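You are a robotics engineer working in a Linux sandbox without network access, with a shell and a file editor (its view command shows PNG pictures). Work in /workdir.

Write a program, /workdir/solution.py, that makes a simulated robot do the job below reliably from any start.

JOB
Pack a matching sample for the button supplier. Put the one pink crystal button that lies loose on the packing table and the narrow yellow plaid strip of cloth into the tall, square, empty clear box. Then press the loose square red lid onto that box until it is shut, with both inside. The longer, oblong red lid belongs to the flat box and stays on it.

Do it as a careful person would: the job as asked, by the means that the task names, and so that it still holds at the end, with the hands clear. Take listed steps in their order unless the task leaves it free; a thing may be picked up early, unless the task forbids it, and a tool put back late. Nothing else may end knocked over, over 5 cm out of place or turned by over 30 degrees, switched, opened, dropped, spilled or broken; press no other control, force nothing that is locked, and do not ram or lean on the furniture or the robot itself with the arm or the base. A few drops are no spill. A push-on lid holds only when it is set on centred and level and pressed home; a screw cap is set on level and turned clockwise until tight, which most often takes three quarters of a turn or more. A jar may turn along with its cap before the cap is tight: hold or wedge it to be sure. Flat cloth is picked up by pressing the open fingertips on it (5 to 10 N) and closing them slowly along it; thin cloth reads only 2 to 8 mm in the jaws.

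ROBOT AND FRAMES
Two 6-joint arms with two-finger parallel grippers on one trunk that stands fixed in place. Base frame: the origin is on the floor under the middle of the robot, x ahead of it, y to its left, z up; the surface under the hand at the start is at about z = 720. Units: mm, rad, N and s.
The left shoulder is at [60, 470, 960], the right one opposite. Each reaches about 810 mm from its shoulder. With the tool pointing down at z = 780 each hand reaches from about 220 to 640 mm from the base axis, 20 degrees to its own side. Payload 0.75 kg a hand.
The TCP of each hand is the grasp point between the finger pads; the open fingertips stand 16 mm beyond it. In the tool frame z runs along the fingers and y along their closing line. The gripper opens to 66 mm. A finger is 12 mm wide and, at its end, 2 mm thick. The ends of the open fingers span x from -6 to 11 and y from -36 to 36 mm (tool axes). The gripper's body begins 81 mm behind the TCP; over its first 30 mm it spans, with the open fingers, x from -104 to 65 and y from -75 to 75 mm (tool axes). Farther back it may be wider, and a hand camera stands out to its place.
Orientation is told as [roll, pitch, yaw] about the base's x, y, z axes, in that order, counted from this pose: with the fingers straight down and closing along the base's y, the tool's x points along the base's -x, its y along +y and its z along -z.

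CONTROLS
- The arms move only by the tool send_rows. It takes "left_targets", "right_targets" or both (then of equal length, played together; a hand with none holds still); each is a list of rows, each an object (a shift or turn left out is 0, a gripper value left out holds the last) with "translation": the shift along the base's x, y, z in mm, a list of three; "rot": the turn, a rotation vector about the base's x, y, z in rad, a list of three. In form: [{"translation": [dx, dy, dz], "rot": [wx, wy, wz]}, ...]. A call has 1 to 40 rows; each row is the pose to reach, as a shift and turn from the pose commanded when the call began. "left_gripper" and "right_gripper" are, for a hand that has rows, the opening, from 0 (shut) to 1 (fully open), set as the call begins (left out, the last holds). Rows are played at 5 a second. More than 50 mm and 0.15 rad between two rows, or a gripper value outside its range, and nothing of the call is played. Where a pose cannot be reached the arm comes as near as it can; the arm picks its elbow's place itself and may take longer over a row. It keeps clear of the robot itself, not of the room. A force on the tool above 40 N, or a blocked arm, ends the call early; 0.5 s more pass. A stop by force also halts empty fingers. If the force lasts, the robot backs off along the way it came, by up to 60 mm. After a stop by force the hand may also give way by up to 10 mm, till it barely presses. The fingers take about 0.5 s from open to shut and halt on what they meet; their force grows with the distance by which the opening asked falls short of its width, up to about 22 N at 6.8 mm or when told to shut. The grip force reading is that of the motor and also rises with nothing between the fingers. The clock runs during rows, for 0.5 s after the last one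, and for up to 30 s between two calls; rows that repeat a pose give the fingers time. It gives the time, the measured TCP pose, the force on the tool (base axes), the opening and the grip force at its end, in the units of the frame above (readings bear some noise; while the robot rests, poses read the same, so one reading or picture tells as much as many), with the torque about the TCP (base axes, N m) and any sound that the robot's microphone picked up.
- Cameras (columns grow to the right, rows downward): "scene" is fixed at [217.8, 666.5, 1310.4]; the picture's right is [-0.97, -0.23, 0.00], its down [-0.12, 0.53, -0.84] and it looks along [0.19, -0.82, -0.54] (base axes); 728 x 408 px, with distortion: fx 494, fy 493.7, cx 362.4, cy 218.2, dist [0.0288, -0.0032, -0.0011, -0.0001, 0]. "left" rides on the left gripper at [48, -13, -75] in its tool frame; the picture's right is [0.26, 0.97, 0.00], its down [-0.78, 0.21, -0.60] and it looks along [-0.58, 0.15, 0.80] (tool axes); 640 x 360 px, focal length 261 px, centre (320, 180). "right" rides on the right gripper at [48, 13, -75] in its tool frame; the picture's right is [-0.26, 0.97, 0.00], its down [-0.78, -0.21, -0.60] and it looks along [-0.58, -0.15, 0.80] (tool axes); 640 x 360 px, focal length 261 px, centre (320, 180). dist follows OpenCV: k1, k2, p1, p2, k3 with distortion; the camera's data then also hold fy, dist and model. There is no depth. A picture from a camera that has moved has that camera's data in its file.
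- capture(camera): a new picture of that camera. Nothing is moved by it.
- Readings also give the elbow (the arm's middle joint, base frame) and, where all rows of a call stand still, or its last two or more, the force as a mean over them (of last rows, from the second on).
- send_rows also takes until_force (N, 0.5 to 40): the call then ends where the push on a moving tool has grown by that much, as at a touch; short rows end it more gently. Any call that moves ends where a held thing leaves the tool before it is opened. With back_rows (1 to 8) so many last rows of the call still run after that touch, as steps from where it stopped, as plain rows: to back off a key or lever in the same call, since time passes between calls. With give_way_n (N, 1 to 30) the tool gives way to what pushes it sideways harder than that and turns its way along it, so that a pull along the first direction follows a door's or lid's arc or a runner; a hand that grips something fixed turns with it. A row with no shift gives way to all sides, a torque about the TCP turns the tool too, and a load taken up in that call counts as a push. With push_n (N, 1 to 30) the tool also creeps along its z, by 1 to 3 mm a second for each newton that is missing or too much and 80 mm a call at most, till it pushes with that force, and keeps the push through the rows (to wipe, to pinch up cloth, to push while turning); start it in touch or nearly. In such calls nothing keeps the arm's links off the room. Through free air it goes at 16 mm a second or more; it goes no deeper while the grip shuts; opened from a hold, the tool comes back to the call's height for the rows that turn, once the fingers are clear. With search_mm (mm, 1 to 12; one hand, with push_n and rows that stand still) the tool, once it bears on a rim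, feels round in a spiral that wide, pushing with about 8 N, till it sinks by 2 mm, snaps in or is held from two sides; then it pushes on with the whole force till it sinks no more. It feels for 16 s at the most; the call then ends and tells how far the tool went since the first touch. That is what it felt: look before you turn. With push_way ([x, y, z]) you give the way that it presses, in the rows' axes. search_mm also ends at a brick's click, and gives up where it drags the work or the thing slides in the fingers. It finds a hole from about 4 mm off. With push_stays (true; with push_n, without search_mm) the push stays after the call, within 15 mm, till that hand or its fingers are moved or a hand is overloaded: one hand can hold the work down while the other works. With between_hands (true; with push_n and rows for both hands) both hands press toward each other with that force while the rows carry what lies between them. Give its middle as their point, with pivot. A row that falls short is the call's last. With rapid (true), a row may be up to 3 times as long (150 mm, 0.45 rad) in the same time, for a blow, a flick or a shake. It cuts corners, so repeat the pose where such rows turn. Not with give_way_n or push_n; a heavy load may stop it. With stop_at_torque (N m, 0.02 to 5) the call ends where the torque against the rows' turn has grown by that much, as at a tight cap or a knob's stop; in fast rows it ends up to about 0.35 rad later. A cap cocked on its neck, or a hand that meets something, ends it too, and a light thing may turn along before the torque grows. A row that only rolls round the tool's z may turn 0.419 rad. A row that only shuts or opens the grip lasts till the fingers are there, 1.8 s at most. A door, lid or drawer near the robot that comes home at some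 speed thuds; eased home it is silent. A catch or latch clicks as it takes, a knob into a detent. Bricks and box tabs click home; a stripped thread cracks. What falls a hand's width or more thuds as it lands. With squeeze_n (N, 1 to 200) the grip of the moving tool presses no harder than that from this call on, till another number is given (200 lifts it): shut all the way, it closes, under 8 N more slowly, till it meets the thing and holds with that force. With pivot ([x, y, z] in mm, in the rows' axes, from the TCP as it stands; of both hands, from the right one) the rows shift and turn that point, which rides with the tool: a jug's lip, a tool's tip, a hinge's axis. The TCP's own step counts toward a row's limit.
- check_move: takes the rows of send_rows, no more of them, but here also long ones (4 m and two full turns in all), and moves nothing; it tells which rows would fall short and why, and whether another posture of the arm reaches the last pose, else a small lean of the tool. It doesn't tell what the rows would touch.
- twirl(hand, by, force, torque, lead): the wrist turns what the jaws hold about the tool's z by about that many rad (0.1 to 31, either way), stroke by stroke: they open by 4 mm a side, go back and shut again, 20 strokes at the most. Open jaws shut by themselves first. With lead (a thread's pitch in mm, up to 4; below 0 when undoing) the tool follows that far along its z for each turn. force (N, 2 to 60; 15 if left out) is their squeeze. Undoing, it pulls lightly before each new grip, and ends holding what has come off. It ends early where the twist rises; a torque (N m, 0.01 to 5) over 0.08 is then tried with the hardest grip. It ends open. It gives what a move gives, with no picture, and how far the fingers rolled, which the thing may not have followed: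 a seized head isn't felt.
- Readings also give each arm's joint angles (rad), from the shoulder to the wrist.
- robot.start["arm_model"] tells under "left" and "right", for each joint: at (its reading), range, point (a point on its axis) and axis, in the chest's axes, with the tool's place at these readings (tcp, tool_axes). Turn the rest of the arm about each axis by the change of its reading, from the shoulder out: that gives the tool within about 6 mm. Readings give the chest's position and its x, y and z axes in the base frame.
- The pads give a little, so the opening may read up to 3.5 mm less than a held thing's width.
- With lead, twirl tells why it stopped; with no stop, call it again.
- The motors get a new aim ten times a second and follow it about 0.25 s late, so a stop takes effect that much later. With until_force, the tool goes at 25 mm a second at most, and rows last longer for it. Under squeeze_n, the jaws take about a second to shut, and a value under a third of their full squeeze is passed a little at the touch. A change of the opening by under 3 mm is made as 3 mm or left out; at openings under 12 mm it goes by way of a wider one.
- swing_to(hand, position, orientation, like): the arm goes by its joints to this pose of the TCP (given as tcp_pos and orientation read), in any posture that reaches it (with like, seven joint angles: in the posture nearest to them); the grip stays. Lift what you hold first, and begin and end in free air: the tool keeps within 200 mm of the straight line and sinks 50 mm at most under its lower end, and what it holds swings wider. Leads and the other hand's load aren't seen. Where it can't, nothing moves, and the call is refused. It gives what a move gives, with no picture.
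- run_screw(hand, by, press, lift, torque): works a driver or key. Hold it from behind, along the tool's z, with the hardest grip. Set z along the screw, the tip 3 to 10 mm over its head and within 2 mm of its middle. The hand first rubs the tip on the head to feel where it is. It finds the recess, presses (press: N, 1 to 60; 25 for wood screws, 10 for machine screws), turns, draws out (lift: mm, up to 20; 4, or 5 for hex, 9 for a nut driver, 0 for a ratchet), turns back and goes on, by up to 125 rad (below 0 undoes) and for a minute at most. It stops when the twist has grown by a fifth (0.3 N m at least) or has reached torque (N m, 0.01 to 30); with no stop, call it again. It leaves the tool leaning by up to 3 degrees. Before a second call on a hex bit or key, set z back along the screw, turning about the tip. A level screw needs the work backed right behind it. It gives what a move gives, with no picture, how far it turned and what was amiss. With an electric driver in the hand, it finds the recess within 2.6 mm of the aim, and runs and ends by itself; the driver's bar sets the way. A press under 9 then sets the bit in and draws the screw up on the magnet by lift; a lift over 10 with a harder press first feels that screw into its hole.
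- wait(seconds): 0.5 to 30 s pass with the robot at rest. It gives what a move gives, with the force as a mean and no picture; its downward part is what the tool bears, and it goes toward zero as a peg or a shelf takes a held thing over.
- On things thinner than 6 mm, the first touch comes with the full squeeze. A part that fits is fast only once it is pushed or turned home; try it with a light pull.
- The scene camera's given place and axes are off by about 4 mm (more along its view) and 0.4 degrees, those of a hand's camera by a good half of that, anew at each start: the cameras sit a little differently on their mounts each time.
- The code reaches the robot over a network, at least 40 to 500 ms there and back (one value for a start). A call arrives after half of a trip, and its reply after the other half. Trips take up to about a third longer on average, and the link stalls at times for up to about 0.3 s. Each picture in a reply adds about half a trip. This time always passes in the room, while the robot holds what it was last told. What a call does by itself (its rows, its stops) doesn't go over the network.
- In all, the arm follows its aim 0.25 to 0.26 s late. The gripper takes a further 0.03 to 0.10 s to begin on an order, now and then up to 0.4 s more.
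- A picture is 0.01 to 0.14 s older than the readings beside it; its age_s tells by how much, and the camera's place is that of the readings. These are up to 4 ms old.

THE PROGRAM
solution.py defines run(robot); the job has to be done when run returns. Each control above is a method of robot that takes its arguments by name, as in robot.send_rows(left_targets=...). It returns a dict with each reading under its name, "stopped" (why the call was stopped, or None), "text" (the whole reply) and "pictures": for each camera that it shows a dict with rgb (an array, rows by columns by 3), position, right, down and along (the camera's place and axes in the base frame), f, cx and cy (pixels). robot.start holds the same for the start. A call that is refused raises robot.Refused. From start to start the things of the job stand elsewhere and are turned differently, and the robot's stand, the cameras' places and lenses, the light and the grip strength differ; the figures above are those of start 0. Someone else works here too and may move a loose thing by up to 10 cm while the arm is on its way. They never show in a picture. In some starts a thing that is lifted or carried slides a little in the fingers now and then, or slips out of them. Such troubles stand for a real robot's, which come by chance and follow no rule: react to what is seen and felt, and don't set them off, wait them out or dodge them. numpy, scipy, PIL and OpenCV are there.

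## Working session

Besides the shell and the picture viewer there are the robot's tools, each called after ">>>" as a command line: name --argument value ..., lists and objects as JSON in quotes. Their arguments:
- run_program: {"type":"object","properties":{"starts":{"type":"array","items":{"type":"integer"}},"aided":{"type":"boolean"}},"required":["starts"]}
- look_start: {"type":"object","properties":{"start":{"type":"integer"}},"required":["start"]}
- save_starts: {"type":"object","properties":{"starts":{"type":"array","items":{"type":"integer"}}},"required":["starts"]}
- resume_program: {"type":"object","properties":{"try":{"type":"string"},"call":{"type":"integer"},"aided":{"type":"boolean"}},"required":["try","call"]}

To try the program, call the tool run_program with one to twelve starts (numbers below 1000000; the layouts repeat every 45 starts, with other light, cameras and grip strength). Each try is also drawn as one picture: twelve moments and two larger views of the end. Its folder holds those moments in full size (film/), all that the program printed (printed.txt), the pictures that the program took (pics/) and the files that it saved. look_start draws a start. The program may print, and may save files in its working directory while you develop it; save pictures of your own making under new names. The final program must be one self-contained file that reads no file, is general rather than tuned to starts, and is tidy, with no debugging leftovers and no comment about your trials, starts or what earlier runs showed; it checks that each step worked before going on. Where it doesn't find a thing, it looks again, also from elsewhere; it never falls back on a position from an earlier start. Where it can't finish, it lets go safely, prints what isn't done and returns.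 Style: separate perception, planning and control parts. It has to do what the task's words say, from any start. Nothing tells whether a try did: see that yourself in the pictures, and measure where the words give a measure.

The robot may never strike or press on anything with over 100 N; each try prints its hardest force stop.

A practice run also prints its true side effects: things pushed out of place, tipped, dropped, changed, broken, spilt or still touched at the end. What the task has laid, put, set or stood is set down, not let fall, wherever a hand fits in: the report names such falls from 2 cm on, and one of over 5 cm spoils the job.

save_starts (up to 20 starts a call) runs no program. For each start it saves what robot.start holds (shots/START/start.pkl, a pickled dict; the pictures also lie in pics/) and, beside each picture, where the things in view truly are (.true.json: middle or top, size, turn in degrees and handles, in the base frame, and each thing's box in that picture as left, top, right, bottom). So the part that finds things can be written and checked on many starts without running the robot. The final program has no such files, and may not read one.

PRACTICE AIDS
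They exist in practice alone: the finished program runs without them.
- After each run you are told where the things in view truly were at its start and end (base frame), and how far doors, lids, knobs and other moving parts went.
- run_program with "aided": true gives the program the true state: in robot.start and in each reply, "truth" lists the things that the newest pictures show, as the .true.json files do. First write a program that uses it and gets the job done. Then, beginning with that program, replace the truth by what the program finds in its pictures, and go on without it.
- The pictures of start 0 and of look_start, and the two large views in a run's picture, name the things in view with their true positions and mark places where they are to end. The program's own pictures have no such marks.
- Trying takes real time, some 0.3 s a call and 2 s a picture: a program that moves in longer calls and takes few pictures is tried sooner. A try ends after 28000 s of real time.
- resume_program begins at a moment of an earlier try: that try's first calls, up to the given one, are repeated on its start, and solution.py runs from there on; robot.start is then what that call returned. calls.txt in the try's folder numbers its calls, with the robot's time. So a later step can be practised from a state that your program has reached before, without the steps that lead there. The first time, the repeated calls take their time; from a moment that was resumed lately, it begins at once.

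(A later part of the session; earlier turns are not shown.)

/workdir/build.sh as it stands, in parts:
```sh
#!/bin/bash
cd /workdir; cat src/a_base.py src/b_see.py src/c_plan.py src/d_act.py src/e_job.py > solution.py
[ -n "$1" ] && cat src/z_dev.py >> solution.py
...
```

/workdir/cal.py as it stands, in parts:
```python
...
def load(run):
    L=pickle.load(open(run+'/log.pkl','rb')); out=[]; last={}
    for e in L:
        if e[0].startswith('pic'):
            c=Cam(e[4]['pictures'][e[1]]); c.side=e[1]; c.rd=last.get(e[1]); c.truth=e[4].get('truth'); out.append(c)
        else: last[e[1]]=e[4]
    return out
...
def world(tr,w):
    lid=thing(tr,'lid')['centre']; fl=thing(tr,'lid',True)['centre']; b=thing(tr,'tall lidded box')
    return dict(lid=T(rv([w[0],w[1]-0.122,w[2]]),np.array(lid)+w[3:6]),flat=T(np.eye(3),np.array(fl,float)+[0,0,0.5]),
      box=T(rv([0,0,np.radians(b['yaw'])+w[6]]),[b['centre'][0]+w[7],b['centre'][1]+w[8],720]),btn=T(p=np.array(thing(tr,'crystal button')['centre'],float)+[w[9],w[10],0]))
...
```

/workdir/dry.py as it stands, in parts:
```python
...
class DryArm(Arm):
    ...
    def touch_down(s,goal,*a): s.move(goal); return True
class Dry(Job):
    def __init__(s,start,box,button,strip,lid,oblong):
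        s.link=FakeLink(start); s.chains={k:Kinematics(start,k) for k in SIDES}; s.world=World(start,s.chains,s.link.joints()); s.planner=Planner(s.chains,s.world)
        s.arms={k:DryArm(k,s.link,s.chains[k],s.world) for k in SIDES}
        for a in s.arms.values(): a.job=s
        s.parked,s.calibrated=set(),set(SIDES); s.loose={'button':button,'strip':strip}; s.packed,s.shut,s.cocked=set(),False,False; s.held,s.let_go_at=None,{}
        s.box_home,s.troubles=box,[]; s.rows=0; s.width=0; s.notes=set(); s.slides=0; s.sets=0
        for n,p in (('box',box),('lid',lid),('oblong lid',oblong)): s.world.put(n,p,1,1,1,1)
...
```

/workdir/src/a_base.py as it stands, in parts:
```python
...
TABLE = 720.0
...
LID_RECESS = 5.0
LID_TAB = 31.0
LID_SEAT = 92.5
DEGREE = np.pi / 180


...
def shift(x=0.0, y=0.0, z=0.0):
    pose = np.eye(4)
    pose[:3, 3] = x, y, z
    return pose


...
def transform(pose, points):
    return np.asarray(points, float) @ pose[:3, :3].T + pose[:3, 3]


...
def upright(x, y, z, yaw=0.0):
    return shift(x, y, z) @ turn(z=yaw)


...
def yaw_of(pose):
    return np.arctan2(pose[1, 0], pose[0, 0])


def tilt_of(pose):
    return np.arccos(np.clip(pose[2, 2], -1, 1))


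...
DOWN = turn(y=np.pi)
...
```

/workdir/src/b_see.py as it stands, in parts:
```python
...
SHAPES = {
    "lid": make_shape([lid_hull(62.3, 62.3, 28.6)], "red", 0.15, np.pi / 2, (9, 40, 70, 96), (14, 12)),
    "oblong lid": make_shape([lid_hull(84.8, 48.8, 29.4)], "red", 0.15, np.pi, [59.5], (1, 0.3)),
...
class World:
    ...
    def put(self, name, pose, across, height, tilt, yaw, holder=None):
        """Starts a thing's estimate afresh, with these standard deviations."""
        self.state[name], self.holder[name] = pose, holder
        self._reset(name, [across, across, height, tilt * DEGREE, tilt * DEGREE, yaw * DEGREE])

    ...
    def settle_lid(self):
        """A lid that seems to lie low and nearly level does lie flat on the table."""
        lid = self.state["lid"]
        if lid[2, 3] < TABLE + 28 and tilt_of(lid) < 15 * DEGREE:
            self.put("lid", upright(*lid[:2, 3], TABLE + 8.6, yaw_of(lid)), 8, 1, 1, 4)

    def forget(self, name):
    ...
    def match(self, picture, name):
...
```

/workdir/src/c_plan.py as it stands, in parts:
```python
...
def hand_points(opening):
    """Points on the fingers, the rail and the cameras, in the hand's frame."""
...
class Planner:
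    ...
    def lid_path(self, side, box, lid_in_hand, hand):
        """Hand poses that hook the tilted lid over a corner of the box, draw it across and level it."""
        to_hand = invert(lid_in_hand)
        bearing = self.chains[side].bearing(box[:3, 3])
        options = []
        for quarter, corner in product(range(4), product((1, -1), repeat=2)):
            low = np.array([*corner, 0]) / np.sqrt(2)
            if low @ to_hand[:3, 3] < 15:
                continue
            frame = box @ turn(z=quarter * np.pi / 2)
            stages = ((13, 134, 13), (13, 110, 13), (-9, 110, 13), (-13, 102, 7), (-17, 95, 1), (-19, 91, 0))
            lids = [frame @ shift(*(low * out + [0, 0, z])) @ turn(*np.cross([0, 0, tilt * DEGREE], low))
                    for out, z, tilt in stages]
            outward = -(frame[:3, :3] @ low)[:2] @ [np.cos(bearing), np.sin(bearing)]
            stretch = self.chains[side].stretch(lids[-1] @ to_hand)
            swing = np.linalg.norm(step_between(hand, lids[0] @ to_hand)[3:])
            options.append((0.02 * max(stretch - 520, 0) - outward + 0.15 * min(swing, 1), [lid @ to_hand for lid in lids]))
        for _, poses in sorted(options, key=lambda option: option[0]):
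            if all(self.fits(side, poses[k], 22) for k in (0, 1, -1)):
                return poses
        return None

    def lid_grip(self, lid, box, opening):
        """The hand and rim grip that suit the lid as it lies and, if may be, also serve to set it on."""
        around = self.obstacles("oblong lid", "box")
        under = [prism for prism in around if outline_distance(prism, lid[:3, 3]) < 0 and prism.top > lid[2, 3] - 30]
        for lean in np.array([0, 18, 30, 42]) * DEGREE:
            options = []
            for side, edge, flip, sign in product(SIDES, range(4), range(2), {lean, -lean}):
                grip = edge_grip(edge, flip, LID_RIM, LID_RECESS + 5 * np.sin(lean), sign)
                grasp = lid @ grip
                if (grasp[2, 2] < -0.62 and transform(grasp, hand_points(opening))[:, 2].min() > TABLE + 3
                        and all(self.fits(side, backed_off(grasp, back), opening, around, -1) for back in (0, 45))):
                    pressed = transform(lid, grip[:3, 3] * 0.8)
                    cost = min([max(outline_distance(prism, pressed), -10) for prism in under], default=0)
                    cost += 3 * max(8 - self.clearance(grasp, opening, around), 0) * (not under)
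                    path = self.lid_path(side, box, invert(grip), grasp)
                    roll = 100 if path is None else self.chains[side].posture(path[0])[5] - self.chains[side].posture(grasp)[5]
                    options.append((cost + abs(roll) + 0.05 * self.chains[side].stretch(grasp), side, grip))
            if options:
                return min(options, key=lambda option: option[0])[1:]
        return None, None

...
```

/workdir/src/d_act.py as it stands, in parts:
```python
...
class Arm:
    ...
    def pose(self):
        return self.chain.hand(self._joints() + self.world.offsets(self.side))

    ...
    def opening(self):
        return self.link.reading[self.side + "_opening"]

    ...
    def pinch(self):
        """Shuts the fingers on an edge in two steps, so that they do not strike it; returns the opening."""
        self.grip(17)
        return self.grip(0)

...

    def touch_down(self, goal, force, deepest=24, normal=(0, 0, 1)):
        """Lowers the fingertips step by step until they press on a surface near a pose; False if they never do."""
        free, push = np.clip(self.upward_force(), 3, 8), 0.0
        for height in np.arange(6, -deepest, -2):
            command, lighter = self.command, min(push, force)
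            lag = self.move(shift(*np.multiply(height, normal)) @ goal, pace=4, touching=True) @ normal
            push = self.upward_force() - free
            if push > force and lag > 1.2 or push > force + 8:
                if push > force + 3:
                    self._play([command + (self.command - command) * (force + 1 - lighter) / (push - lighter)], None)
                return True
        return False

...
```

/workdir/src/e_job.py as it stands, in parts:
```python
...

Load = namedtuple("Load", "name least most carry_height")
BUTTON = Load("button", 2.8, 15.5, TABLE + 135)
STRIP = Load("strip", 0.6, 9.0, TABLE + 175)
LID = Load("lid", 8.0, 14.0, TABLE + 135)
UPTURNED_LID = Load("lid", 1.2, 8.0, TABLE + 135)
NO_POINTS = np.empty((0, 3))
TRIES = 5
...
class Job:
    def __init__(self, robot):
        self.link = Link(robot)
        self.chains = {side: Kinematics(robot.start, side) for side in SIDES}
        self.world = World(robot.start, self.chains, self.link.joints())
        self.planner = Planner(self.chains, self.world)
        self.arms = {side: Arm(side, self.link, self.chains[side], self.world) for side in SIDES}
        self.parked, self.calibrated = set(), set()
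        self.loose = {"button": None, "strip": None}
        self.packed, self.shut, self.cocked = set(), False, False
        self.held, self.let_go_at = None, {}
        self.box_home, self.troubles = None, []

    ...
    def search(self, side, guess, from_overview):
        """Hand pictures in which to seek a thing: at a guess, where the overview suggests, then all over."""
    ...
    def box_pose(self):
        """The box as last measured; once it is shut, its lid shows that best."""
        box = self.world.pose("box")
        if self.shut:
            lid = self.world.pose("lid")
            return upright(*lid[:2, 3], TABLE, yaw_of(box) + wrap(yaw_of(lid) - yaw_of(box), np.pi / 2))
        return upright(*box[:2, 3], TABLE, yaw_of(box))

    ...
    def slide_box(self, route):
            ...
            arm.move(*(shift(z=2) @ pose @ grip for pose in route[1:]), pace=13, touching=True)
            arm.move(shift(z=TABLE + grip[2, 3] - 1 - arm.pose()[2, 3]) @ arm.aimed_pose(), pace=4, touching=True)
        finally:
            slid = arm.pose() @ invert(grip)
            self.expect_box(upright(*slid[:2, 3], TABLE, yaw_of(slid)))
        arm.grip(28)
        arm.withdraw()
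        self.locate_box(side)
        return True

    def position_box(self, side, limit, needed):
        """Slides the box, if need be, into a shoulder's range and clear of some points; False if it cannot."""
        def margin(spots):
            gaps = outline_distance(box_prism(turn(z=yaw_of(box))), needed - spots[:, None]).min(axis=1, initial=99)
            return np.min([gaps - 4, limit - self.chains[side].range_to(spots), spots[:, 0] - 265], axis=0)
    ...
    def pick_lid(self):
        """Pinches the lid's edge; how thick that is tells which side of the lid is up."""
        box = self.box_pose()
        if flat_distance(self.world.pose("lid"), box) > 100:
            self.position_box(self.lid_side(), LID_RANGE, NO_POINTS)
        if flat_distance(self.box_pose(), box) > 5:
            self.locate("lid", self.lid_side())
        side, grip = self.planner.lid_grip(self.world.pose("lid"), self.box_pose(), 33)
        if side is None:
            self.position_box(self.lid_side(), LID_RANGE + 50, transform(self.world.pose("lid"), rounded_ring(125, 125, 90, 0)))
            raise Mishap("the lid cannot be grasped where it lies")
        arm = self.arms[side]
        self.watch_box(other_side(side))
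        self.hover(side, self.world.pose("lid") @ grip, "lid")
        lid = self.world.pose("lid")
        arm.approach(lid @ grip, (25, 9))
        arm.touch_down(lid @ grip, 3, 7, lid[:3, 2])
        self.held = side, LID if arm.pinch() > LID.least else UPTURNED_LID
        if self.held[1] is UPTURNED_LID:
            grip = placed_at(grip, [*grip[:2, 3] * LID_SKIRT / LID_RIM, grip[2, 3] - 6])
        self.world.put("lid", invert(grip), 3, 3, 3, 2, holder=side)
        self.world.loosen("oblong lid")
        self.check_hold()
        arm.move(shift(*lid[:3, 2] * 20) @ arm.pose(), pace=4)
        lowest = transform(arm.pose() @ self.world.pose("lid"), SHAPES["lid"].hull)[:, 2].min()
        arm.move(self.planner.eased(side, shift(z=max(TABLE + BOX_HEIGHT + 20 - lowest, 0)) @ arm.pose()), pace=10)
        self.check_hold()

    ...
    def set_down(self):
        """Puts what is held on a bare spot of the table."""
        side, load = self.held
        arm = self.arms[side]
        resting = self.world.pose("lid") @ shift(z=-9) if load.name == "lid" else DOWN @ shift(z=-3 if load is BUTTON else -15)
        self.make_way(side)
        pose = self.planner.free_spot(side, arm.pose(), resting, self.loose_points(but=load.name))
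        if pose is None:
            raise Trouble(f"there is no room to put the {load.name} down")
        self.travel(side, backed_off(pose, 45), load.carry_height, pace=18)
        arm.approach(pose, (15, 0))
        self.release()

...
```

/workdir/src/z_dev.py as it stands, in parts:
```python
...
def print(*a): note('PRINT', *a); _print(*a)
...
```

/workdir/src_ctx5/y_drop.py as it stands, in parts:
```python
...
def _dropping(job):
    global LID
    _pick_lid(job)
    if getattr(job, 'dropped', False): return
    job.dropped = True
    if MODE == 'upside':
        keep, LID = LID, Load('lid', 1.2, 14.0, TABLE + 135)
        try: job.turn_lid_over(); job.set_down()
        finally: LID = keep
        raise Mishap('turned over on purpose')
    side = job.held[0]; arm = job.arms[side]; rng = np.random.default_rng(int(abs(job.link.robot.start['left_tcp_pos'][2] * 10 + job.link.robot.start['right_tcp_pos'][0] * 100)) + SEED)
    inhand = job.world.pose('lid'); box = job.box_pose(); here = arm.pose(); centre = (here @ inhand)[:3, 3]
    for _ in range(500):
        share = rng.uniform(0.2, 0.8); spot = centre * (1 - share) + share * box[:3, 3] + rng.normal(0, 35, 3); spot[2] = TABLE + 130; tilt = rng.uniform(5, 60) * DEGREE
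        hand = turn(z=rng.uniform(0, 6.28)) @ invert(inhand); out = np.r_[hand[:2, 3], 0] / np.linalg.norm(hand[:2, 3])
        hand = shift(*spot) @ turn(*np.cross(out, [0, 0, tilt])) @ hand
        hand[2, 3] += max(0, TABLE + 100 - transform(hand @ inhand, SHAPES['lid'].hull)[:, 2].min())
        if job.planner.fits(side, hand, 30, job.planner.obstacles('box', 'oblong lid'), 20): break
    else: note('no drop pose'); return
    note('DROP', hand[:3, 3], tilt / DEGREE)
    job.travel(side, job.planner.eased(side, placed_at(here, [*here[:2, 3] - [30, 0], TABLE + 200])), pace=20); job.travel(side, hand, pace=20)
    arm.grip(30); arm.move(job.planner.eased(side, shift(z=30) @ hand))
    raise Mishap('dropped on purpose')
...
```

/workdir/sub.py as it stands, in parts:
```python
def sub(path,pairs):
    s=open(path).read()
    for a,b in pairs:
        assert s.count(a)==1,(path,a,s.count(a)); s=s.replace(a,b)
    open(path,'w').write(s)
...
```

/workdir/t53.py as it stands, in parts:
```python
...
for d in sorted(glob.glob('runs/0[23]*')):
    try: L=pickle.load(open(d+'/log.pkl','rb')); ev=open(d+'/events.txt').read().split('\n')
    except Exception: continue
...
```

```bash
cd /workdir && cat > ls.sh <<'E'
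#!/bin/bash
# ls.sh RUN : lid attempts in short
python3 - "$1" <<'P'
import sys,re,glob
ev=open(glob.glob(f'/workdir/runs/{sys.argv[1]}')[0]+'/events.txt').read().split('\n'); last=None; mv=None; inpick=False
for l in ev:
    l=re.sub(r'\s+',' ',l).replace('[ ','[').replace(' ]',']').replace('.0,',',').replace('.0]',']').replace(', ',',')
    m=re.search(r'see #(\d+).* (lid\[.*?\] y\S+ t\S+ T\[.*?\] y\S+ t\d+)',l)
    if m: last=m.group(1)+' '+m.group(2)
    if l.startswith(' mv'): mv=l
    if l.startswith('== '): inpick=l.startswith('== pick_lid') or inpick and l.startswith('== position_box')
    if inpick and re.match(r' grip . 0 ',l): print(last,'|',re.sub(r' op.*F',' F',mv)[4:-14],'|',l[6:])
    if l.startswith('PRINT') or l.startswith(' !!') or l.startswith('== turn_lid') or l.startswith('== set_down') or l.startswith('== slide'): print('   ',l[:90])
P
E
chmod +x ls.sh; for s in 1 6 16 29 38; do echo "--$s"; ./ls.sh 039_start$s; done | cut -c1-220
```

```text
--1
    == slide_box #50 t=87.4
    PRINT Trying again: dropped on purpose.
100 lid[332.7 -44.5 816.6] y58 t13.9 T[335,-39,817] y-31.0 t13 | #103 r [305.7 -92.9 825.3] miss [-1.3 -0.3 -1.3] F [5.2,4.2,5.5] | r 0 -> 0.0
    PRINT Trying again: the lid is not in the fingers.
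126 lid[281. -67.5 777.1] y-54 t46.8 T[283,-63,777] y17.0 t47 | #134 r [255.8 -34.3 813.] miss [0.1 -0.2 1.7] F [-7.8,-12.9,6.4] | r 0 -> 10.8
     !! snap None
    == slide_box #159 t=272.9
    PRINT Done: the box is packed and shut.
--6
    == slide_box #50 t=93.7
    PRINT Trying again: the box is no longer where it was.
    == slide_box #58 t=105.8
    PRINT Trying again: dropped on purpose.
110 lid[257.1 -198.2 733.] y-170 t0.9 T[256,-198,738] y9.0 t0 | #117 r [266.3 -252.4 735.2] miss [3.8 1.6 3.2] F [-4.3,-4.4,12.8] | r 0 -> 0.0
    PRINT Trying again: the lid is not in the fingers.
136 lid[259.3 -190.4 732.1] y10 t1.0 T[256,-190,738] y10.0 t0 | #142 r [269.1 -244.6 736.3] miss [1. 0.8 1.7] F [-3.6,-4.3,9.6] | r 0 -> 0.0
    PRINT Trying again: the lid is not in the fingers.
160 lid[262.8 -188.2 731.5] y7 t1.1 T[259,-189,738] y7.0 t0 | #166 r [269.3 -242.9 735.5] miss [1.6 2.4 2.7] F [-6.5,-7,13.6] | r 0 -> 0.0
    PRINT Trying again: the lid is not in the fingers.
185 lid[264.4 -181.8 731.2] y6 t1.1 T[260,-183,738] y6.0 t0 | #191 r [270.6 -236.5 735.2] miss [2.4 0.2 2.7] F [-5.1,-6.3,11.3] | r 0 -> 0.0
    PRINT Trying again: the lid is not in the fingers.
210 lid[267.7 -166.7 731.1] y6 t1.0 T[262,-168,738] y6.0 t0 | #217 r [273.6 -221.5 733.2] miss [2.1 4.2 5.2] F [-4.2,-7.1,15.6] | r 0 -> 0.0
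    PRINT Trying again: the lid is not in the fingers.
236 lid[269.3 -147. 731.3] y6 t1.0 T[264,-149,738] y6.0 t0 | #242 r [274.8 -201.7 735.4] miss [3. 0.8 3.] F [-5.9,-6.3,13.8] | r 0 -> 0.0
    PRINT Trying again: the lid is not in the fingers.
264 lid[274.9 -129.1 731.4] y5 t1.1 T[268,-131,738] y4.0 t0 | #271 r [279.4 -184. 737.4] miss [-0. 0.1 1.5] F [-0.1,-0.3,10.5] | r 0 -> 0.0
    PRINT Trying again: the lid is not in the fingers.
291 lid[275.9 -127.8 731.4] y4 t1.2 T[269,-130,738] y3.0 t0 | #299 r [279.8 -182.7 735.3] miss [1.8 2.2 3.2] F [-5,-6.2,9.8] | r 0 -> 0.0
    == slide_box #309 t=598.3
    PRINT Not done: the lid is not shut; the lid is not in the fingers.
--16
    == slide_box #50 t=82.2
    PRINT Trying again: dropped on purpose.
97 lid[307. -67.6 782.8] y-8 t49.5 T[300,-70,783] y67.0 t50 | #101 r [255.1 -69.8 806.6] miss [1.1 -1.1 -1.] F [-5.5,-10 | r 0 -> 0.0
    PRINT Trying again: the lid is not in the fingers.
126 lid[302.6 -69.6 779.2] y-19 t48.9 T[295,-71,779] y70.0 t49 | #135 r [250.1 -52.8 779.9] miss [2.6 0.1 2.6] F [-7.2,-12.1,7.9] | r 0 -> 10.9
     !! snap None
    PRINT Done: the box is packed and shut.
--29
    == slide_box #50 t=82.9
    PRINT Trying again: dropped on purpose.
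101 lid[263.4 -33.3 783.2] y-116 t61.7 T[259,-36,784] y-116.0 t62 | #104 r [307.1 -68.9 789.9] miss [1.7 1.7 2.3] F [1.4,4.9,6] | r 0 -> 10.7
     !! None stopped in row 7 (right hand): the held thing left the tool; the commanded pose i
    PRINT Trying again: the right hand was stopped: stopped in row 7 (right hand): the held th
129 lid[267.9 -30.2 782.2] y-116 t56.3 T[263,-32,783] y-116.0 t57 | #138 r [316.8 -55.3 783.] miss [1.3 0.3 2.8] F [-7.6,-13.5,5.8] | r 0 -> 10.7
     !! snap None
    == slide_box #166 t=271.2
    PRINT Done: the box is packed and shut.
--38
54 lid[402.3 -176.9 791.] y1 t6.9 T[397,-180,791] y-90.0 t7 | #63 r [401.8 -121.9 791.4] miss [0.9 1.7 4.8] F [-7.2,-5.7,8.1] | r 0 -> 11.0
    PRINT Trying again: dropped on purpose.
95 lid[353.1 -224.6 765.4] y-161 t34.1 T[346,-225,766] y115.0 t34 | #104 r [376.6 -273.5 756.] miss [0.8 0.2 2.] F [-10,-6.6,9.4] | r 0 -> 0.0
    PRINT Trying again: the lid is not in the fingers.
119 lid[365.1 -229. 767.5] y-60 t35.4 T[358,-230,768] y119.0 t36 | #126 r [334.7 -189.6 794.1] miss [0.8 0. -1.4] F [-3.2,-3,2.3] | r 0 -> 10.8
     !! snap None
    PRINT Done: the box is packed and shut.
```

```bash
cd /workdir && cat > /tmp/e.py <<'E'
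from sub import *
sub('src/a_base.py',[('LID_TAB = 31.0\n','LID_TAB = 31.0\nLID_ON_TABS = 18.0\nLID_ON_BACK = 8.6\n')])
sub('src/b_see.py',[
('(9, 40, 70, 96), (14, 12))','(13, 40, 70, 96), (14, 12))'),
('''        """A lid that seems to lie low and nearly level does lie flat on the table."""
''','''        """A lid that seems low and nearly level lies flat on the table: on its back, or on its tabs."""
'''),
('''        if lid[2, 3] < TABLE + 28 and tilt_of(lid) < 15 * DEGREE:
            self.put("lid", upright(*lid[:2, 3], TABLE + 8.6, yaw_of(lid)), 8, 1, 1, 4)
''','''        if lid[2, 3] < TABLE + 32 and tilt_of(lid) < 15 * DEGREE:
            height = np.clip(lid[2, 3], TABLE + LID_ON_BACK, TABLE + LID_ON_TABS)
            self.put("lid", upright(*lid[:2, 3], height, yaw_of(lid)), 8, 5, 1.5, 4)
'''),
])
sub('src/c_plan.py',[
('stages = ((13, 134, 13), (13, 110, 13), (-9, 110, 13), (-13, 102, 7), (-17, 95, 1), (-19, 91, 0))',
 'stages = ((13, 137, 15), (13, 112, 15), (-9, 112, 15), (-13, 103, 8), (-17, 95, 1), (-19, 91, 0))'),
('''    def lid_grip(self, lid, box, opening):
        """The hand and rim grip that suit the lid as it lies and, if may be, also serve to set it on."""
''','''    def lid_grip(self, lid, box, opening, failed):
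        """The hand and rim grip that suit the lid as it lies and, if may be, also serve to set it on.

        The lid may tip under a finger, so a grip that closes along the direction of a failed one comes last.
        """
'''),
('''        for lean in np.array([0, 18, 30, 42]) * DEGREE:
            options = []
''','''        for likeness, lean in product((0.7, 2), np.array([0, 18, 30, 42]) * DEGREE):
            options = []
'''),
('''                if (grasp[2, 2] < -0.62 and transform(grasp, hand_points(opening))[:, 2].min() > TABLE + 3
''','''                if (grasp[2, 2] < -0.62 and abs(grasp[:3, 1] @ failed) < likeness
                        and transform(grasp, hand_points(opening))[:, 2].min() > TABLE + 3
'''),
])
sub('src/d_act.py',[
('''    def touch_down(self, goal, force, deepest=24, normal=(0, 0, 1)):
''','''    def touch_down(self, goal, force, deepest=15, normal=(0, 0, 1)):
'''),
('''        for height in np.arange(6, -deepest, -2):
''','''        for height in np.arange(6, -deepest - 12, -2):
'''),
('''                return True
        return False

    def withdraw''','''                return True
            if height + lag < -deepest:
                break
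        return False

    def withdraw'''),
])
sub('src/e_job.py',[
('''        self.held, self.let_go_at = None, {}
''','''        self.held, self.let_go_at, self.failed_pinch = None, {}, np.zeros(3)
'''),
('self.planner.lid_grip(self.world.pose("lid"), self.box_pose(), 33)','self.planner.lid_grip(self.world.pose("lid"), self.box_pose(), 33, self.failed_pinch)'),
('''        arm.touch_down(lid @ grip, 3, 7, lid[:3, 2])
        self.held = side, LID if arm.pinch() > LID.least else UPTURNED_LID
''','''        arm.touch_down(lid @ grip, 3, 2, lid[:3, 2])
        self.held = side, LID if arm.pinch() > LID.least else UPTURNED_LID
        self.failed_pinch = arm.pose()[:3, 1] * (arm.opening() < UPTURNED_LID.least)
'''),
('''        resting = self.world.pose("lid") @ shift(z=-9) if load.name == "lid" else DOWN @ shift(z=-3 if load is BUTTON else -15)
''','''        resting = (self.world.pose("lid") if load.name == "lid" else DOWN) @ shift(z=-load.rest_height)
'''),
('''Load = namedtuple("Load", "name least most carry_height")
BUTTON = Load("button", 2.8, 15.5, TABLE + 135)
STRIP = Load("strip", 0.6, 9.0, TABLE + 175)
LID = Load("lid", 8.0, 14.0, TABLE + 135)
UPTURNED_LID = Load("lid", 1.2, 8.0, TABLE + 135)
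''','''Load = namedtuple("Load", "name least most carry_height rest_height")
BUTTON = Load("button", 2.8, 15.5, TABLE + 135, 4.0)
STRIP = Load("strip", 0.6, 9.0, TABLE + 175, 15.0)
LID = Load("lid", 8.0, 14.0, TABLE + 135, LID_ON_TABS)
UPTURNED_LID = Load("lid", 1.2, 8.0, TABLE + 135, LID_ON_BACK)
'''),
])
sub('dry.py',[('s.held,s.let_go_at=None,{}','s.held,s.let_go_at,s.failed_pinch=None,{},np.zeros(3)')])
sub('src/y_drop.py',[("Load('lid', 1.2, 14.0, TABLE + 135)","Load('lid', 1.2, 14.0, TABLE + 135, 9)")])
E
python3 /tmp/e.py && cat > res.sh <<'E'
#!/bin/bash
# dev build for resuming at the lid stage
./build.sh dev && cat >> solution.py <<'P'
def _nopack(job, load): job.packed.add(load.name)
Job.pack = _nopack
_survey = Job.survey
def _s(job):
    job.world.lid_may_lean = True; job.seek = lambda n: None; _survey(job)
Job.survey = _s
P
E
chmod +x res.sh; ./res.sh; grep -n "dropped on" -A8 runs/039_start6/events.txt | cut -c1-150; python3 pic.py 039_start6 1 110 136
```

```text
2041 solution.py
118:PRINT Trying again: dropped on purpose.
119-== recover #97 t=174.9
120-  grip r 26 -> 26.0
121-== close_box #98 t=176.3
122-  mv #99 l [ 290.  400. 1000.] miss [ 4.5 -6.3 -1.9] op 65.8 F [4.2, 1.0, -9.1] str 355 
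123-  mv #100 r [ 261.3 -235.1  958.3] miss [2.5 1.2 1.9] op 66.0 F [10.8, 9.5, 2.4] str 381 
124-  see #101 right obl:0.97/0.87/1 box:0.95/0.50/0 box[347.    4.6 720. ] y21 t0.0 T[348.0, 4.0, 766.0] y-159.0 t0
125-  find lid right True lid:0.89/0.68/0 lid:1.00/0.65/5 lid:1.00/0.65/0 lid:1.00/0.65/0 obl:0.98/0.88/1 lid:1.00/0.65/0 [ 255.5 -198.4  736.9]
126-== confirm_lid #101 t=182.7 right
```

View /workdir/v/a.png

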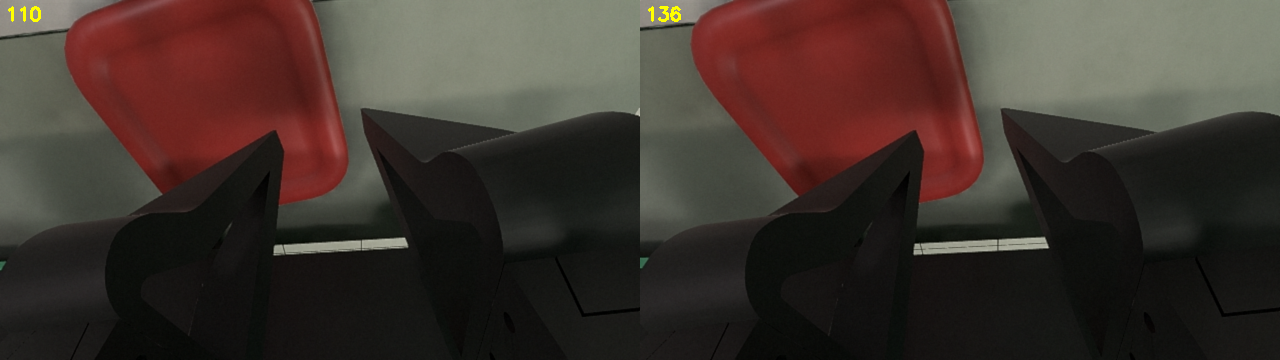

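>>> resume_program --try "039_start6" --call 99 --aided true

```text
start 6: the program ran to its end; ended at 491 s after 161 calls; force stops 0; side effects: lidded tub was pushed out of place; picture: runs/040_start6/film.png
truly, at the start (base frame, mm): crystal button middle [389.0, 148.0, 723.0], turned -116.0 degrees; tall lidded box middle [527.0, -24.0, 766.0], turned -157.0 degrees; plaid strip middle [426.0, 197.0, 721.0], its own corners [[383.0, 223.0, 721.0], [416.0, 154.0, 724.0], [451.0, 168.0, 721.0], [445.0, 204.0, 721.0]], 100% lying open; lid middle [397.0, -180.0, 791.0], turned -90.0 degrees; lid middle [440.0, -170.0, 779.0], turned 0.0 degrees; flat button box middle [440.0, -170.0, 750.0], turned 0.0 degrees; lilac crystal button middle [553.0, 187.0, 723.0], turned -6.0 degrees; lilac crystal button middle [564.0, 161.0, 723.0], turned 26.0 degrees; lilac crystal button middle [566.0, 180.0, 723.0], turned 4.0 degrees; lilac crystal button middle [567.0, 196.0, 723.0], turned -76.0 degrees; lilac crystal button middle [578.0, 168.0, 723.0], turned 86.0 degrees; small zip bag middle [584.0, 187.0, 724.0], its own corners [[532.0, 196.0, 725.0], [556.0, 142.0, 725.0], [637.0, 177.0, 722.0], [612.0, 232.0, 721.0]], 100% lying open; lilac crystal button middle [581.0, 201.0, 723.0], turned -36.0 degrees; lilac crystal button middle [586.0, 187.0, 723.0], turned -86.0 degrees; lilac crystal button middle [595.0, 175.0, 723.0], turned -28.0 degrees; lilac crystal button middle [484.0, 374.0, 729.0], turned 42.0 degrees
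truly, at the end (base frame, mm): crystal button middle [389.0, 148.0, 723.0], turned -116.0 degrees; tall lidded box middle [351.0, -3.0, 766.0], turned -160.0 degrees; plaid strip middle [426.0, 197.0, 721.0], its own corners [[383.0, 223.0, 721.0], [416.0, 154.0, 724.0], [451.0, 168.0, 721.0], [445.0, 204.0, 721.0]], 100% lying open; lilac crystal button middle [474.0, 399.0, 728.0], turned 55.0 degrees; lilac crystal button middle [475.0, 384.0, 728.0], turned 84.0 degrees; crystal button middle [473.0, 434.0, 727.0], turned -24.0 degrees; crystal button middle [474.0, 449.0, 727.0], turned -37.0 degrees; lilac crystal button middle [484.0, 374.0, 729.0], turned 42.0 degrees; lilac crystal button middle [488.0, 400.0, 730.0], turned 84.0 degrees; lilac crystal button middle [489.0, 387.0, 729.0], turned -66.0 degrees; lilac crystal button middle [472.0, 484.0, 728.0], turned -72.0 degrees; lilac crystal button middle [498.0, 376.0, 732.0], turned -13.0 degrees; narrow zip bag of seven lilac buttons middle [504.0, 388.0, 735.0], its own corners [[457.0, 411.0, 730.0], [460.0, 359.0, 729.0], [553.0, 364.0, 738.0], [549.0, 417.0, 739.0]], 100% lying open; crystal button middle [491.0, 434.0, 727.0], turned 5.0 degrees; lilac crystal button middle [501.0, 430.0, 733.0], turned -53.0 degrees; narrow zip bag of eight lilac buttons middle [500.0, 442.0, 734.0], its own corners [[547.0, 418.0, 728.0], [544.0, 471.0, 729.0], [452.0, 466.0, 738.0], [455.0, 413.0, 737.0]], 100% lying open
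Trying again: the lid is not in the fingers.
Trying again: the right hand was stopped: stopped in row 6 (right hand): the held thing left the tool; the commanded pose is now the measured one.
Done: the box is packed and shut.
```

```bash
cd /workdir && ./ls.sh 040_start6 | cut -c1-200; grep -n -A42 "== pick_lid" runs/040_start6/events.txt | sed -E 's/ +/ /g; s/box\[[^]]*\] y[-0-9]+ t[0-9.]+ T\[[^]]*\] y[-0-9.]+ t0 ?//' | grep -v "l \[" | cut -c1-170 | head -64
```

```text
51 lid[253.6 -198.7 737.3] y10 t0.4 T[256,-198,738] y9.0 t0 | #59 r [262.7 -252.9 738.] miss [0.5 2.1 1.2] F [-2.8,-2.5,7.2] | r 0 -> 0.0
    PRINT Trying again: the lid is not in the fingers.
77 lid[254.4 -195.4 738.1] y9 t0.9 T[256,-194,738] y8.0 t0 | #84 r [308.8 -187.3 740.3] miss [0.4 0.8 2.3] F [-2.6,-1.8,12.9] | r 0 -> 10.9
     !! None stopped in row 6 (right hand): the held thing left the tool; the commanded pose i
    PRINT Trying again: the right hand was stopped: stopped in row 6 (right hand): the held th
105 lid[269.2 -193.4 738.] y9 t0.8 T[271,-191,738] y8.0 t0 | #107 r [277.7 -247.8 751.6] miss [-1.3 0.8 -0.8] F [-5.4,-6.4 | r 0 -> 10.9
     !! snap None
    == slide_box #138 t=460.2
    PRINT Done: the box is packed and shut.
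56:== pick_lid #46 t=271.7
57-== position_box #46 t=271.7 right
59- see #48 left lid:0.83/0.49/0 obl:0.94/0.94/1 box:0.81/0.56/0 lid[ 253.7 -198.7 737.2] y10 t0.3 T[256.0, -198.0, 738.0] y9.0 t0
60- mv #49 r [ 263.3 -253.2 855. ] miss [-5.2 -5.4 -0.7] op 33.0 F [-2.8, -2.1, 5.0] str 314 
61- mv #50 r [ 263. -253.1 787.1] miss [-2.1 1.2 2.4] op 33.0 F [2.4, 0.9, 7.5] str 296 
62- see #51 right lid:1.00/0.54/1 obl:- box:- lid[ 253.6 -198.7 737.3] y10 t0.4 T[256.0, -198.0, 738.0] y9.0 t0
63- mv #52 r [ 262.9 -253. 767. ] miss [-2.5 -0.3 0.2] op 33.0 F [0.1, 0.8, 6.3] str 294 
64- mv #53 r [ 262.8 -253. 751. ] miss [0.2 0. 0.2] op 33.0 F [1.5, 1.6, 6.9] str 293 
65- mv #58 r [ 262.7 -252.9 740. ] miss [0.6 2.3 1.3] op 33.0 F [-2.0, -3.7, 8.1] str 293 touch
66- mv #59 r [ 262.7 -252.9 738. ] miss [0.5 2.1 1.2] op 33.0 F [-2.8, -2.5, 7.2] str 293 touch
67- grip r 17 -> 16.9
68- grip r 0 -> 0.0
69-PRINT Trying again: the lid is not in the fingers.
70-== recover #61 t=297.0
71- grip r 26 -> 25.7
72- grip r 25.7 -> 25.7
73- mv #64 r [ 263.9 -249.7 779. ] miss [ 3.5 0.7 -0.4] op 26.0 F [1.2, 1.3, -10.0] str 297 
74- mv #65 r [ 267.4 -249. 855. ] miss [ 3.8 0.5 -1. ] op 26.0 F [0.2, -0.6, -10.3] str 319 
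75-== close_box #65 t=304.2
77- mv #67 r [ 204.9 -232.1 958. ] miss [4.1 5.1 1.1] op 66.0 F [-0.1, 0.1, -8.7] str 356 
78- see #68 right obl:0.95/0.63/0 box:0.93/0.90/0 
79- find lid right True lid:0.96/0.67/0 lid:0.98/0.68/0 obl:0.95/0.63/0 obl:0.95/0.63/0 obl:0.95/0.63/0 lid:1.00/1.00/0 [ 254.9 -195.2 737.8]
80-== confirm_lid #68 t=313.1 right
81- mv #69 r [ 246.4 -232.8 926.6] miss [ 4.3 -2.4 1.1] op 66.0 F [-1.9, -1.0, 4.3] str 361 
82- see #70 right lid:1.00/1.00/0 obl:0.99/0.99/1 box:- lid[ 254.3 -195.5 737.5] y9 t0.3 T[256.0, -194.0, 738.0] y8.0 t0
83- mv #71 r [ 193.3 -219.3 918.4] miss [-5.5 -4.7 -3.4] op 66.0 F [3.0, 12.5, 0.7] str 347 
84- see #72 right lid:1.00/0.98/1 obl:1.00/0.66/0 box:0.86/0.58/0 lid[ 254.3 -194.9 737.8] y9 t0.9 T[256.0, -194.0, 738.0] y8.0 t0
85:== pick_lid #72 t=322.7
86-== position_box #72 t=322.7 right
88- see #74 left lid:0.76/0.46/0 obl:0.93/0.93/1 box:0.89/0.62/0 lid[ 254.4 -195.5 738.1] y9 t0.9 T[256.0, -194.0, 738.0] y8.0 t0
89- mv #75 r [ 309.6 -187.3 855. ] miss [ 0.5 -4.2 -2.6] op 33.0 F [-8.2, -8.2, 1.1] str 391 
90- mv #76 r [ 309.6 -187.3 787.3] miss [-2.8 -2.5 3.6] op 33.0 F [2.5, 1.1, 6.3] str 378 
91- see #77 right lid:1.00/0.54/0 obl:- box:- lid[ 254.4 -195.4 738.1] y9 t0.9 T[256.0, -194.0, 738.0] y8.0 t0
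92- mv #78 r [ 309.2 -187.3 767.3] miss [-1.1 0.2 0.2] op 33.0 F [-6.5, -6.3, 6.0] str 376 
93- mv #79 r [ 309. -187.3 751.3] miss [1.3 0.5 0.6] op 33.0 F [-4.7, -4.0, 5.8] str 375 
94- mv #84 r [ 308.8 -187.3 740.3] miss [0.4 0.8 2.3] op 33.5 F [-2.6, -1.8, 12.9] str 375 touch
95- grip r 17 -> 22.9
96- grip r 0 -> 10.9
97- mv #88 r [ 310.2 -185.3 763. ] miss [-0.8 -0.4 -1.7] op 10.9 F [0.1, -1.2, -10.1] str 377 
98- !! None stopped in row 6 (right hand): the held thing left the tool; the commanded pose is now the measured one
99-PRINT Trying again: the right hand was stopped: stopped in row 6 (right hand): the held thing left the tool; the commanded pose is now the measured one.
100-== recover #89 t=361.4
101- grip r 26 -> 26.0
102- grip r 26.0 -> 26.0
103- mv #92 r [ 311.8 -184.2 852.2] miss [ 0.8 0.6 -3.3] op 26.0 F [-2.0, -1.0, -9.2] str 396 
104- mv #93 r [ 312.6 -183.6 855. ] miss [ 0.2 -0.3 0.2] op 26.0 F [-0.4, -0.4, -9.2] str 399 
105-== close_box #93 t=367.4
107- mv #95 r [ 207.5 -234.5 957.8] miss [ 1.9 5.2 -0.5] op 66.0 F [7.7, 9.8, -0.8] str 355 
108- see #96 right obl:0.96/0.58/0 box:0.93/0.90/0 
109- find lid right True lid:0.95/0.62/2 lid:- obl:0.96/0.58/0 obl:0.96/0.58/0 obl:0.96/0.56/0 lid:1.00/1.00/0 [ 270.2 -193. 737.7]
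110-== confirm_lid #96 t=375.9 right
111- mv #97 r [ 260.5 -230.3 926.4] miss [ 4.3 -1.8 0.8] op 66.0 F [-9.5, -5.8, -1.4] str 370 
112- see #98 right lid:1.00/1.00/0 obl:1.00/1.00/1 box:0.97/0.25/1 lid[ 269.4 -193. 737.7] y9 t0.3 T[271.0, -191.0, 738.0] y8.0 t0
113- mv #99 r [ 207.7 -214.8 918.6] miss [-7.4 -4.3 -5.2] op 66.0 F [4.0, 12.8, -0.8] str 356 
114- see #100 right lid:1.00/1.00/0 obl:0.88/0.64/0 box:0.85/0.63/1 lid[ 268.8 -192.5 737.5] y9 t1.0 T[271.0, -191.0, 738.0] y8.0 t0
115:== pick_lid #100 t=385.7
116-== position_box #100 t=385.7 right
118- see #102 left lid:0.80/0.57/0 obl:0.93/0.93/1 box:0.91/0.61/1 lid[ 269.3 -193. 738. ] y9 t1.0 T[271.0, -191.0, 738.0] y8.0 t0
119- mv #103 r [ 278.3 -247.2 855. ] miss [-0. -3.8 -0.5] op 33.0 F [-2.4, -1.5, 5.9] str 330 
120- mv #104 r [ 278.3 -247.2 788. ] miss [-2.1 0.8 2. ] op 33.0 F [1.8, 0.0, 5.8] str 314 
121- see #105 right lid:0.99/0.53/1 obl:- box:- lid[ 269.2 -193.4 738. ] y9 t0.8 T[271.0, -191.0, 738.0] y8.0 t0
122- mv #106 r [ 277.9 -247.9 767.6] miss [-1.8 -0.8 0.4] op 33.0 F [2.1, 1.1, 7.1] str 309 
123- mv #107 r [ 277.7 -247.8 751.6] miss [-1.3 0.8 -0.8] op 33.0 F [-5.4, -6.4, 5.6] str 308 
124- grip r 17 -> 16.9
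```

```bash
cd /workdir && cat build.sh && wc -l src/*.py && cat src/a_base.py
```

```text
#!/bin/bash
cd /workdir; cat src/a_base.py src/b_see.py src/c_plan.py src/d_act.py src/e_job.py > solution.py
[ -n "$1" ] && cat src/z_dev.py >> solution.py
[ -n "$2" ] && { echo "MODE='$2'; SEED=${3:-0}"; cat src/y_$1.py; } >> solution.py
python3 -c "import ast;ast.parse(open('solution.py').read())"; wc -l solution.py
   204 src/a_base.py
   598 src/b_see.py
   326 src/c_plan.py
   166 src/d_act.py
   689 src/e_job.py
    29 src/y_drop.py
    39 src/z_cheat.py
    58 src/z_dev.py
  2109 total
"""Pack the loose pink button and the plaid strip into the tall clear box and press its lid shut.

Perception fits the outlines of known shapes in the pictures and feeds them to one filter, which
estimates where the things are and how far the joint readings and the cameras are off.  Planning
chooses hand poses and sliding paths from these estimates.  Control moves the soft arms to true
poses.  The job strings the steps together and checks each of them.

Lengths are in mm and angles in rad.  A pose is a 4 x 4 matrix; a hand's pose is that of the point
between its fingertips, with the tool's axes.
"""
from collections import namedtuple
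from functools import partial
from itertools import islice, product

import cv2
import numpy as np
from scipy.spatial.transform import Rotation

SIDES = ("left", "right")
TABLE = 720.0
WORK_AREA = ((150.0, 730.0), (-330.0, 470.0))
BOX_HEIGHT = 93.0
BOX_WALL = 55.0
LID_RIM = 55.0
LID_SKIRT = 61.0
LID_RECESS = 5.0
LID_TAB = 31.0
LID_ON_TABS = 18.0
LID_ON_BACK = 8.6
LID_SEAT = 92.5
DEGREE = np.pi / 180


class Trouble(Exception):
    """A step cannot be finished."""


# ======================================================================================
# Geometry
# ======================================================================================

def shift(x=0.0, y=0.0, z=0.0):
    pose = np.eye(4)
    pose[:3, 3] = x, y, z
    return pose


def turn(x=0.0, y=0.0, z=0.0):
    """The pose that turns by a rotation vector."""
    pose = np.eye(4)
    pose[:3, :3] = cv2.Rodrigues(np.array([x, y, z], float))[0]
    return pose


def from_twist(twist):
    return shift(*twist[:3]) @ turn(*twist[3:])


def to_twist(pose):
    return np.r_[pose[:3, 3], Rotation.from_matrix(pose[:3, :3]).as_rotvec()]


def invert(pose):
    inverse = np.eye(4)
    inverse[:3, :3] = pose[:3, :3].T
    inverse[:3, 3] = -pose[:3, 3] @ pose[:3, :3]
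    return inverse


def transform(pose, points):
    return np.asarray(points, float) @ pose[:3, :3].T + pose[:3, 3]


def adjoint(pose):
    """Carries a twist from the pose's own frame to its parent frame."""
    rotation = pose[:3, :3]
    return np.block([[rotation, np.cross(pose[:3, 3], rotation.T).T], [np.zeros((3, 3)), rotation]])


def from_axes(axes, position):
    """The pose with these three axes, made exactly square."""
    left, _, right = np.linalg.svd(np.array(axes, float).T)
    pose = shift(*position)
    pose[:3, :3] = left @ right
    return pose


def upright(x, y, z, yaw=0.0):
    return shift(x, y, z) @ turn(z=yaw)


def placed_at(pose, position):
    moved = pose.copy()
    moved[:3, 3] = position
    return moved


def yaw_of(pose):
    return np.arctan2(pose[1, 0], pose[0, 0])


def tilt_of(pose):
    return np.arccos(np.clip(pose[2, 2], -1, 1))


def step_between(start, end):
    """Shift and rotation vector from one pose to another, in base axes."""
    return np.r_[end[:3, 3] - start[:3, 3], to_twist(end @ invert(start))[3:]]


def blend(start, end, share):
    step = step_between(start, end) * share
    return placed_at(turn(*step[3:]) @ start, start[:3, 3] + step[:3])


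def flat_distance(a, b):
    return float(np.hypot(*(a[:2, 3] - b[:2, 3])))


def wrap(angle, period=2 * np.pi):
    return (angle + period / 2) % period - period / 2


DOWN = turn(y=np.pi)
FINGERTIP = shift(5.5, 0.0, 16.0)


class Kinematics:
    """The chain of one arm, from its six joint angles to the fingertips."""

    JOINTS = [0, 1, 3, 4, 5, 6]
    WRIST = np.array([-5.5, 0.0, -216.0])

    def __init__(self, start, side):
        model, chest = start["arm_model"][side], np.array(start["chest position"])
        self.zero = np.array(model["at"])[self.JOINTS]
        self.limits = np.array(model["range"])[self.JOINTS].T
        self.points = np.array(model["point"])[self.JOINTS] + chest
        self.axes = np.array(model["axis"])[self.JOINTS]
        self.axes /= np.linalg.norm(self.axes, axis=1, keepdims=True)
        self.home = from_axes(model["tool_axes"], model["tcp"] + chest) @ FINGERTIP
        self.shoulder = self.points[1]

    def chain(self, joints):
        """The hand's pose and, column by column, each joint's twist in the base frame."""
        pose, points, axes = np.eye(4), [], []
        for angle, point, axis in zip(joints - self.zero, self.points, self.axes):
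            points.append(transform(pose, point))
            axes.append(pose[:3, :3] @ axis)
            link = turn(*(axis * angle))
            link[:3, 3] = point - link[:3, :3] @ point
            pose = pose @ link
        return pose @ self.home, np.c_[np.cross(points, axes), axes].T

    def hand(self, joints):
        return self.chain(joints)[0]

    def solve(self, goal, joints):
        """Joint angles for a pose, near the given ones; None if there are none."""
        weights = np.repeat([1.0, 200.0], 3)
        for _ in range(40):
            pose, twists = self.chain(joints)
            error = step_between(pose, goal) * weights
            if np.abs(error).max() < 0.02:
                return joints
            slope = adjoint(shift(*-pose[:3, 3])) @ twists * weights[:, None]
            step = np.linalg.solve(slope.T @ slope + 25 * np.eye(6), slope.T @ error)
            joints = joints + step * min(1.0, 0.4 / np.abs(step).max())
        return None

    def posture(self, goal):
        """Joint angles for a pose with the elbow up and the forearm unrolled unless the hand is level; or None."""
        bearing = self.bearing(transform(goal, self.WRIST))
        ahead = self.bearing(transform(self.home, self.WRIST))
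        waist = self.zero[0] + (bearing - ahead) * np.sign(self.axes[0, 2])
        level = goal[2, 2] > -0.4
        joints = np.array([waist, 0.3, 1.5, 0.0, 1.2, 0.0])
        pose, twists = self.chain(joints)
        joints[3] = 1.8 * level * np.sign(np.cross(pose[:3, 2], goal[:3, 2]) @ twists[3:, 3])
        pose, twists = self.chain(joints)
        across = (invert(pose) @ goal)[:2, :2]
        roll = np.arctan2(across[1, 0] - across[0, 1], across[0, 0] + across[1, 1])
        joints[5] = roll * np.sign(twists[3:, 5] @ pose[:3, 2])
        joints = self.solve(goal, joints)
        if joints is None:
            return None
        joints[5] = wrap(joints[5])
        inside = (joints > self.limits[0] + 0.15) & (joints < self.limits[1] - 0.15)
        return joints if inside.all() and abs(joints[3]) < 1.3 + 1.2 * level and joints[4] > 0.25 else None

    def within_range(self, joints):
        return np.clip(joints, self.limits[0] + 0.04, self.limits[1] - 0.04)

    def stretch(self, pose):
        """How far the wrist is from the shoulder."""
        return float(np.linalg.norm(transform(pose, self.WRIST) - self.shoulder))

    def bearing(self, point):
        return np.arctan2(point[1] - self.shoulder[1], point[0] - self.shoulder[0])

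    def range_to(self, points):
        return np.linalg.norm(points[..., :2] - self.shoulder[:2], axis=-1)
```

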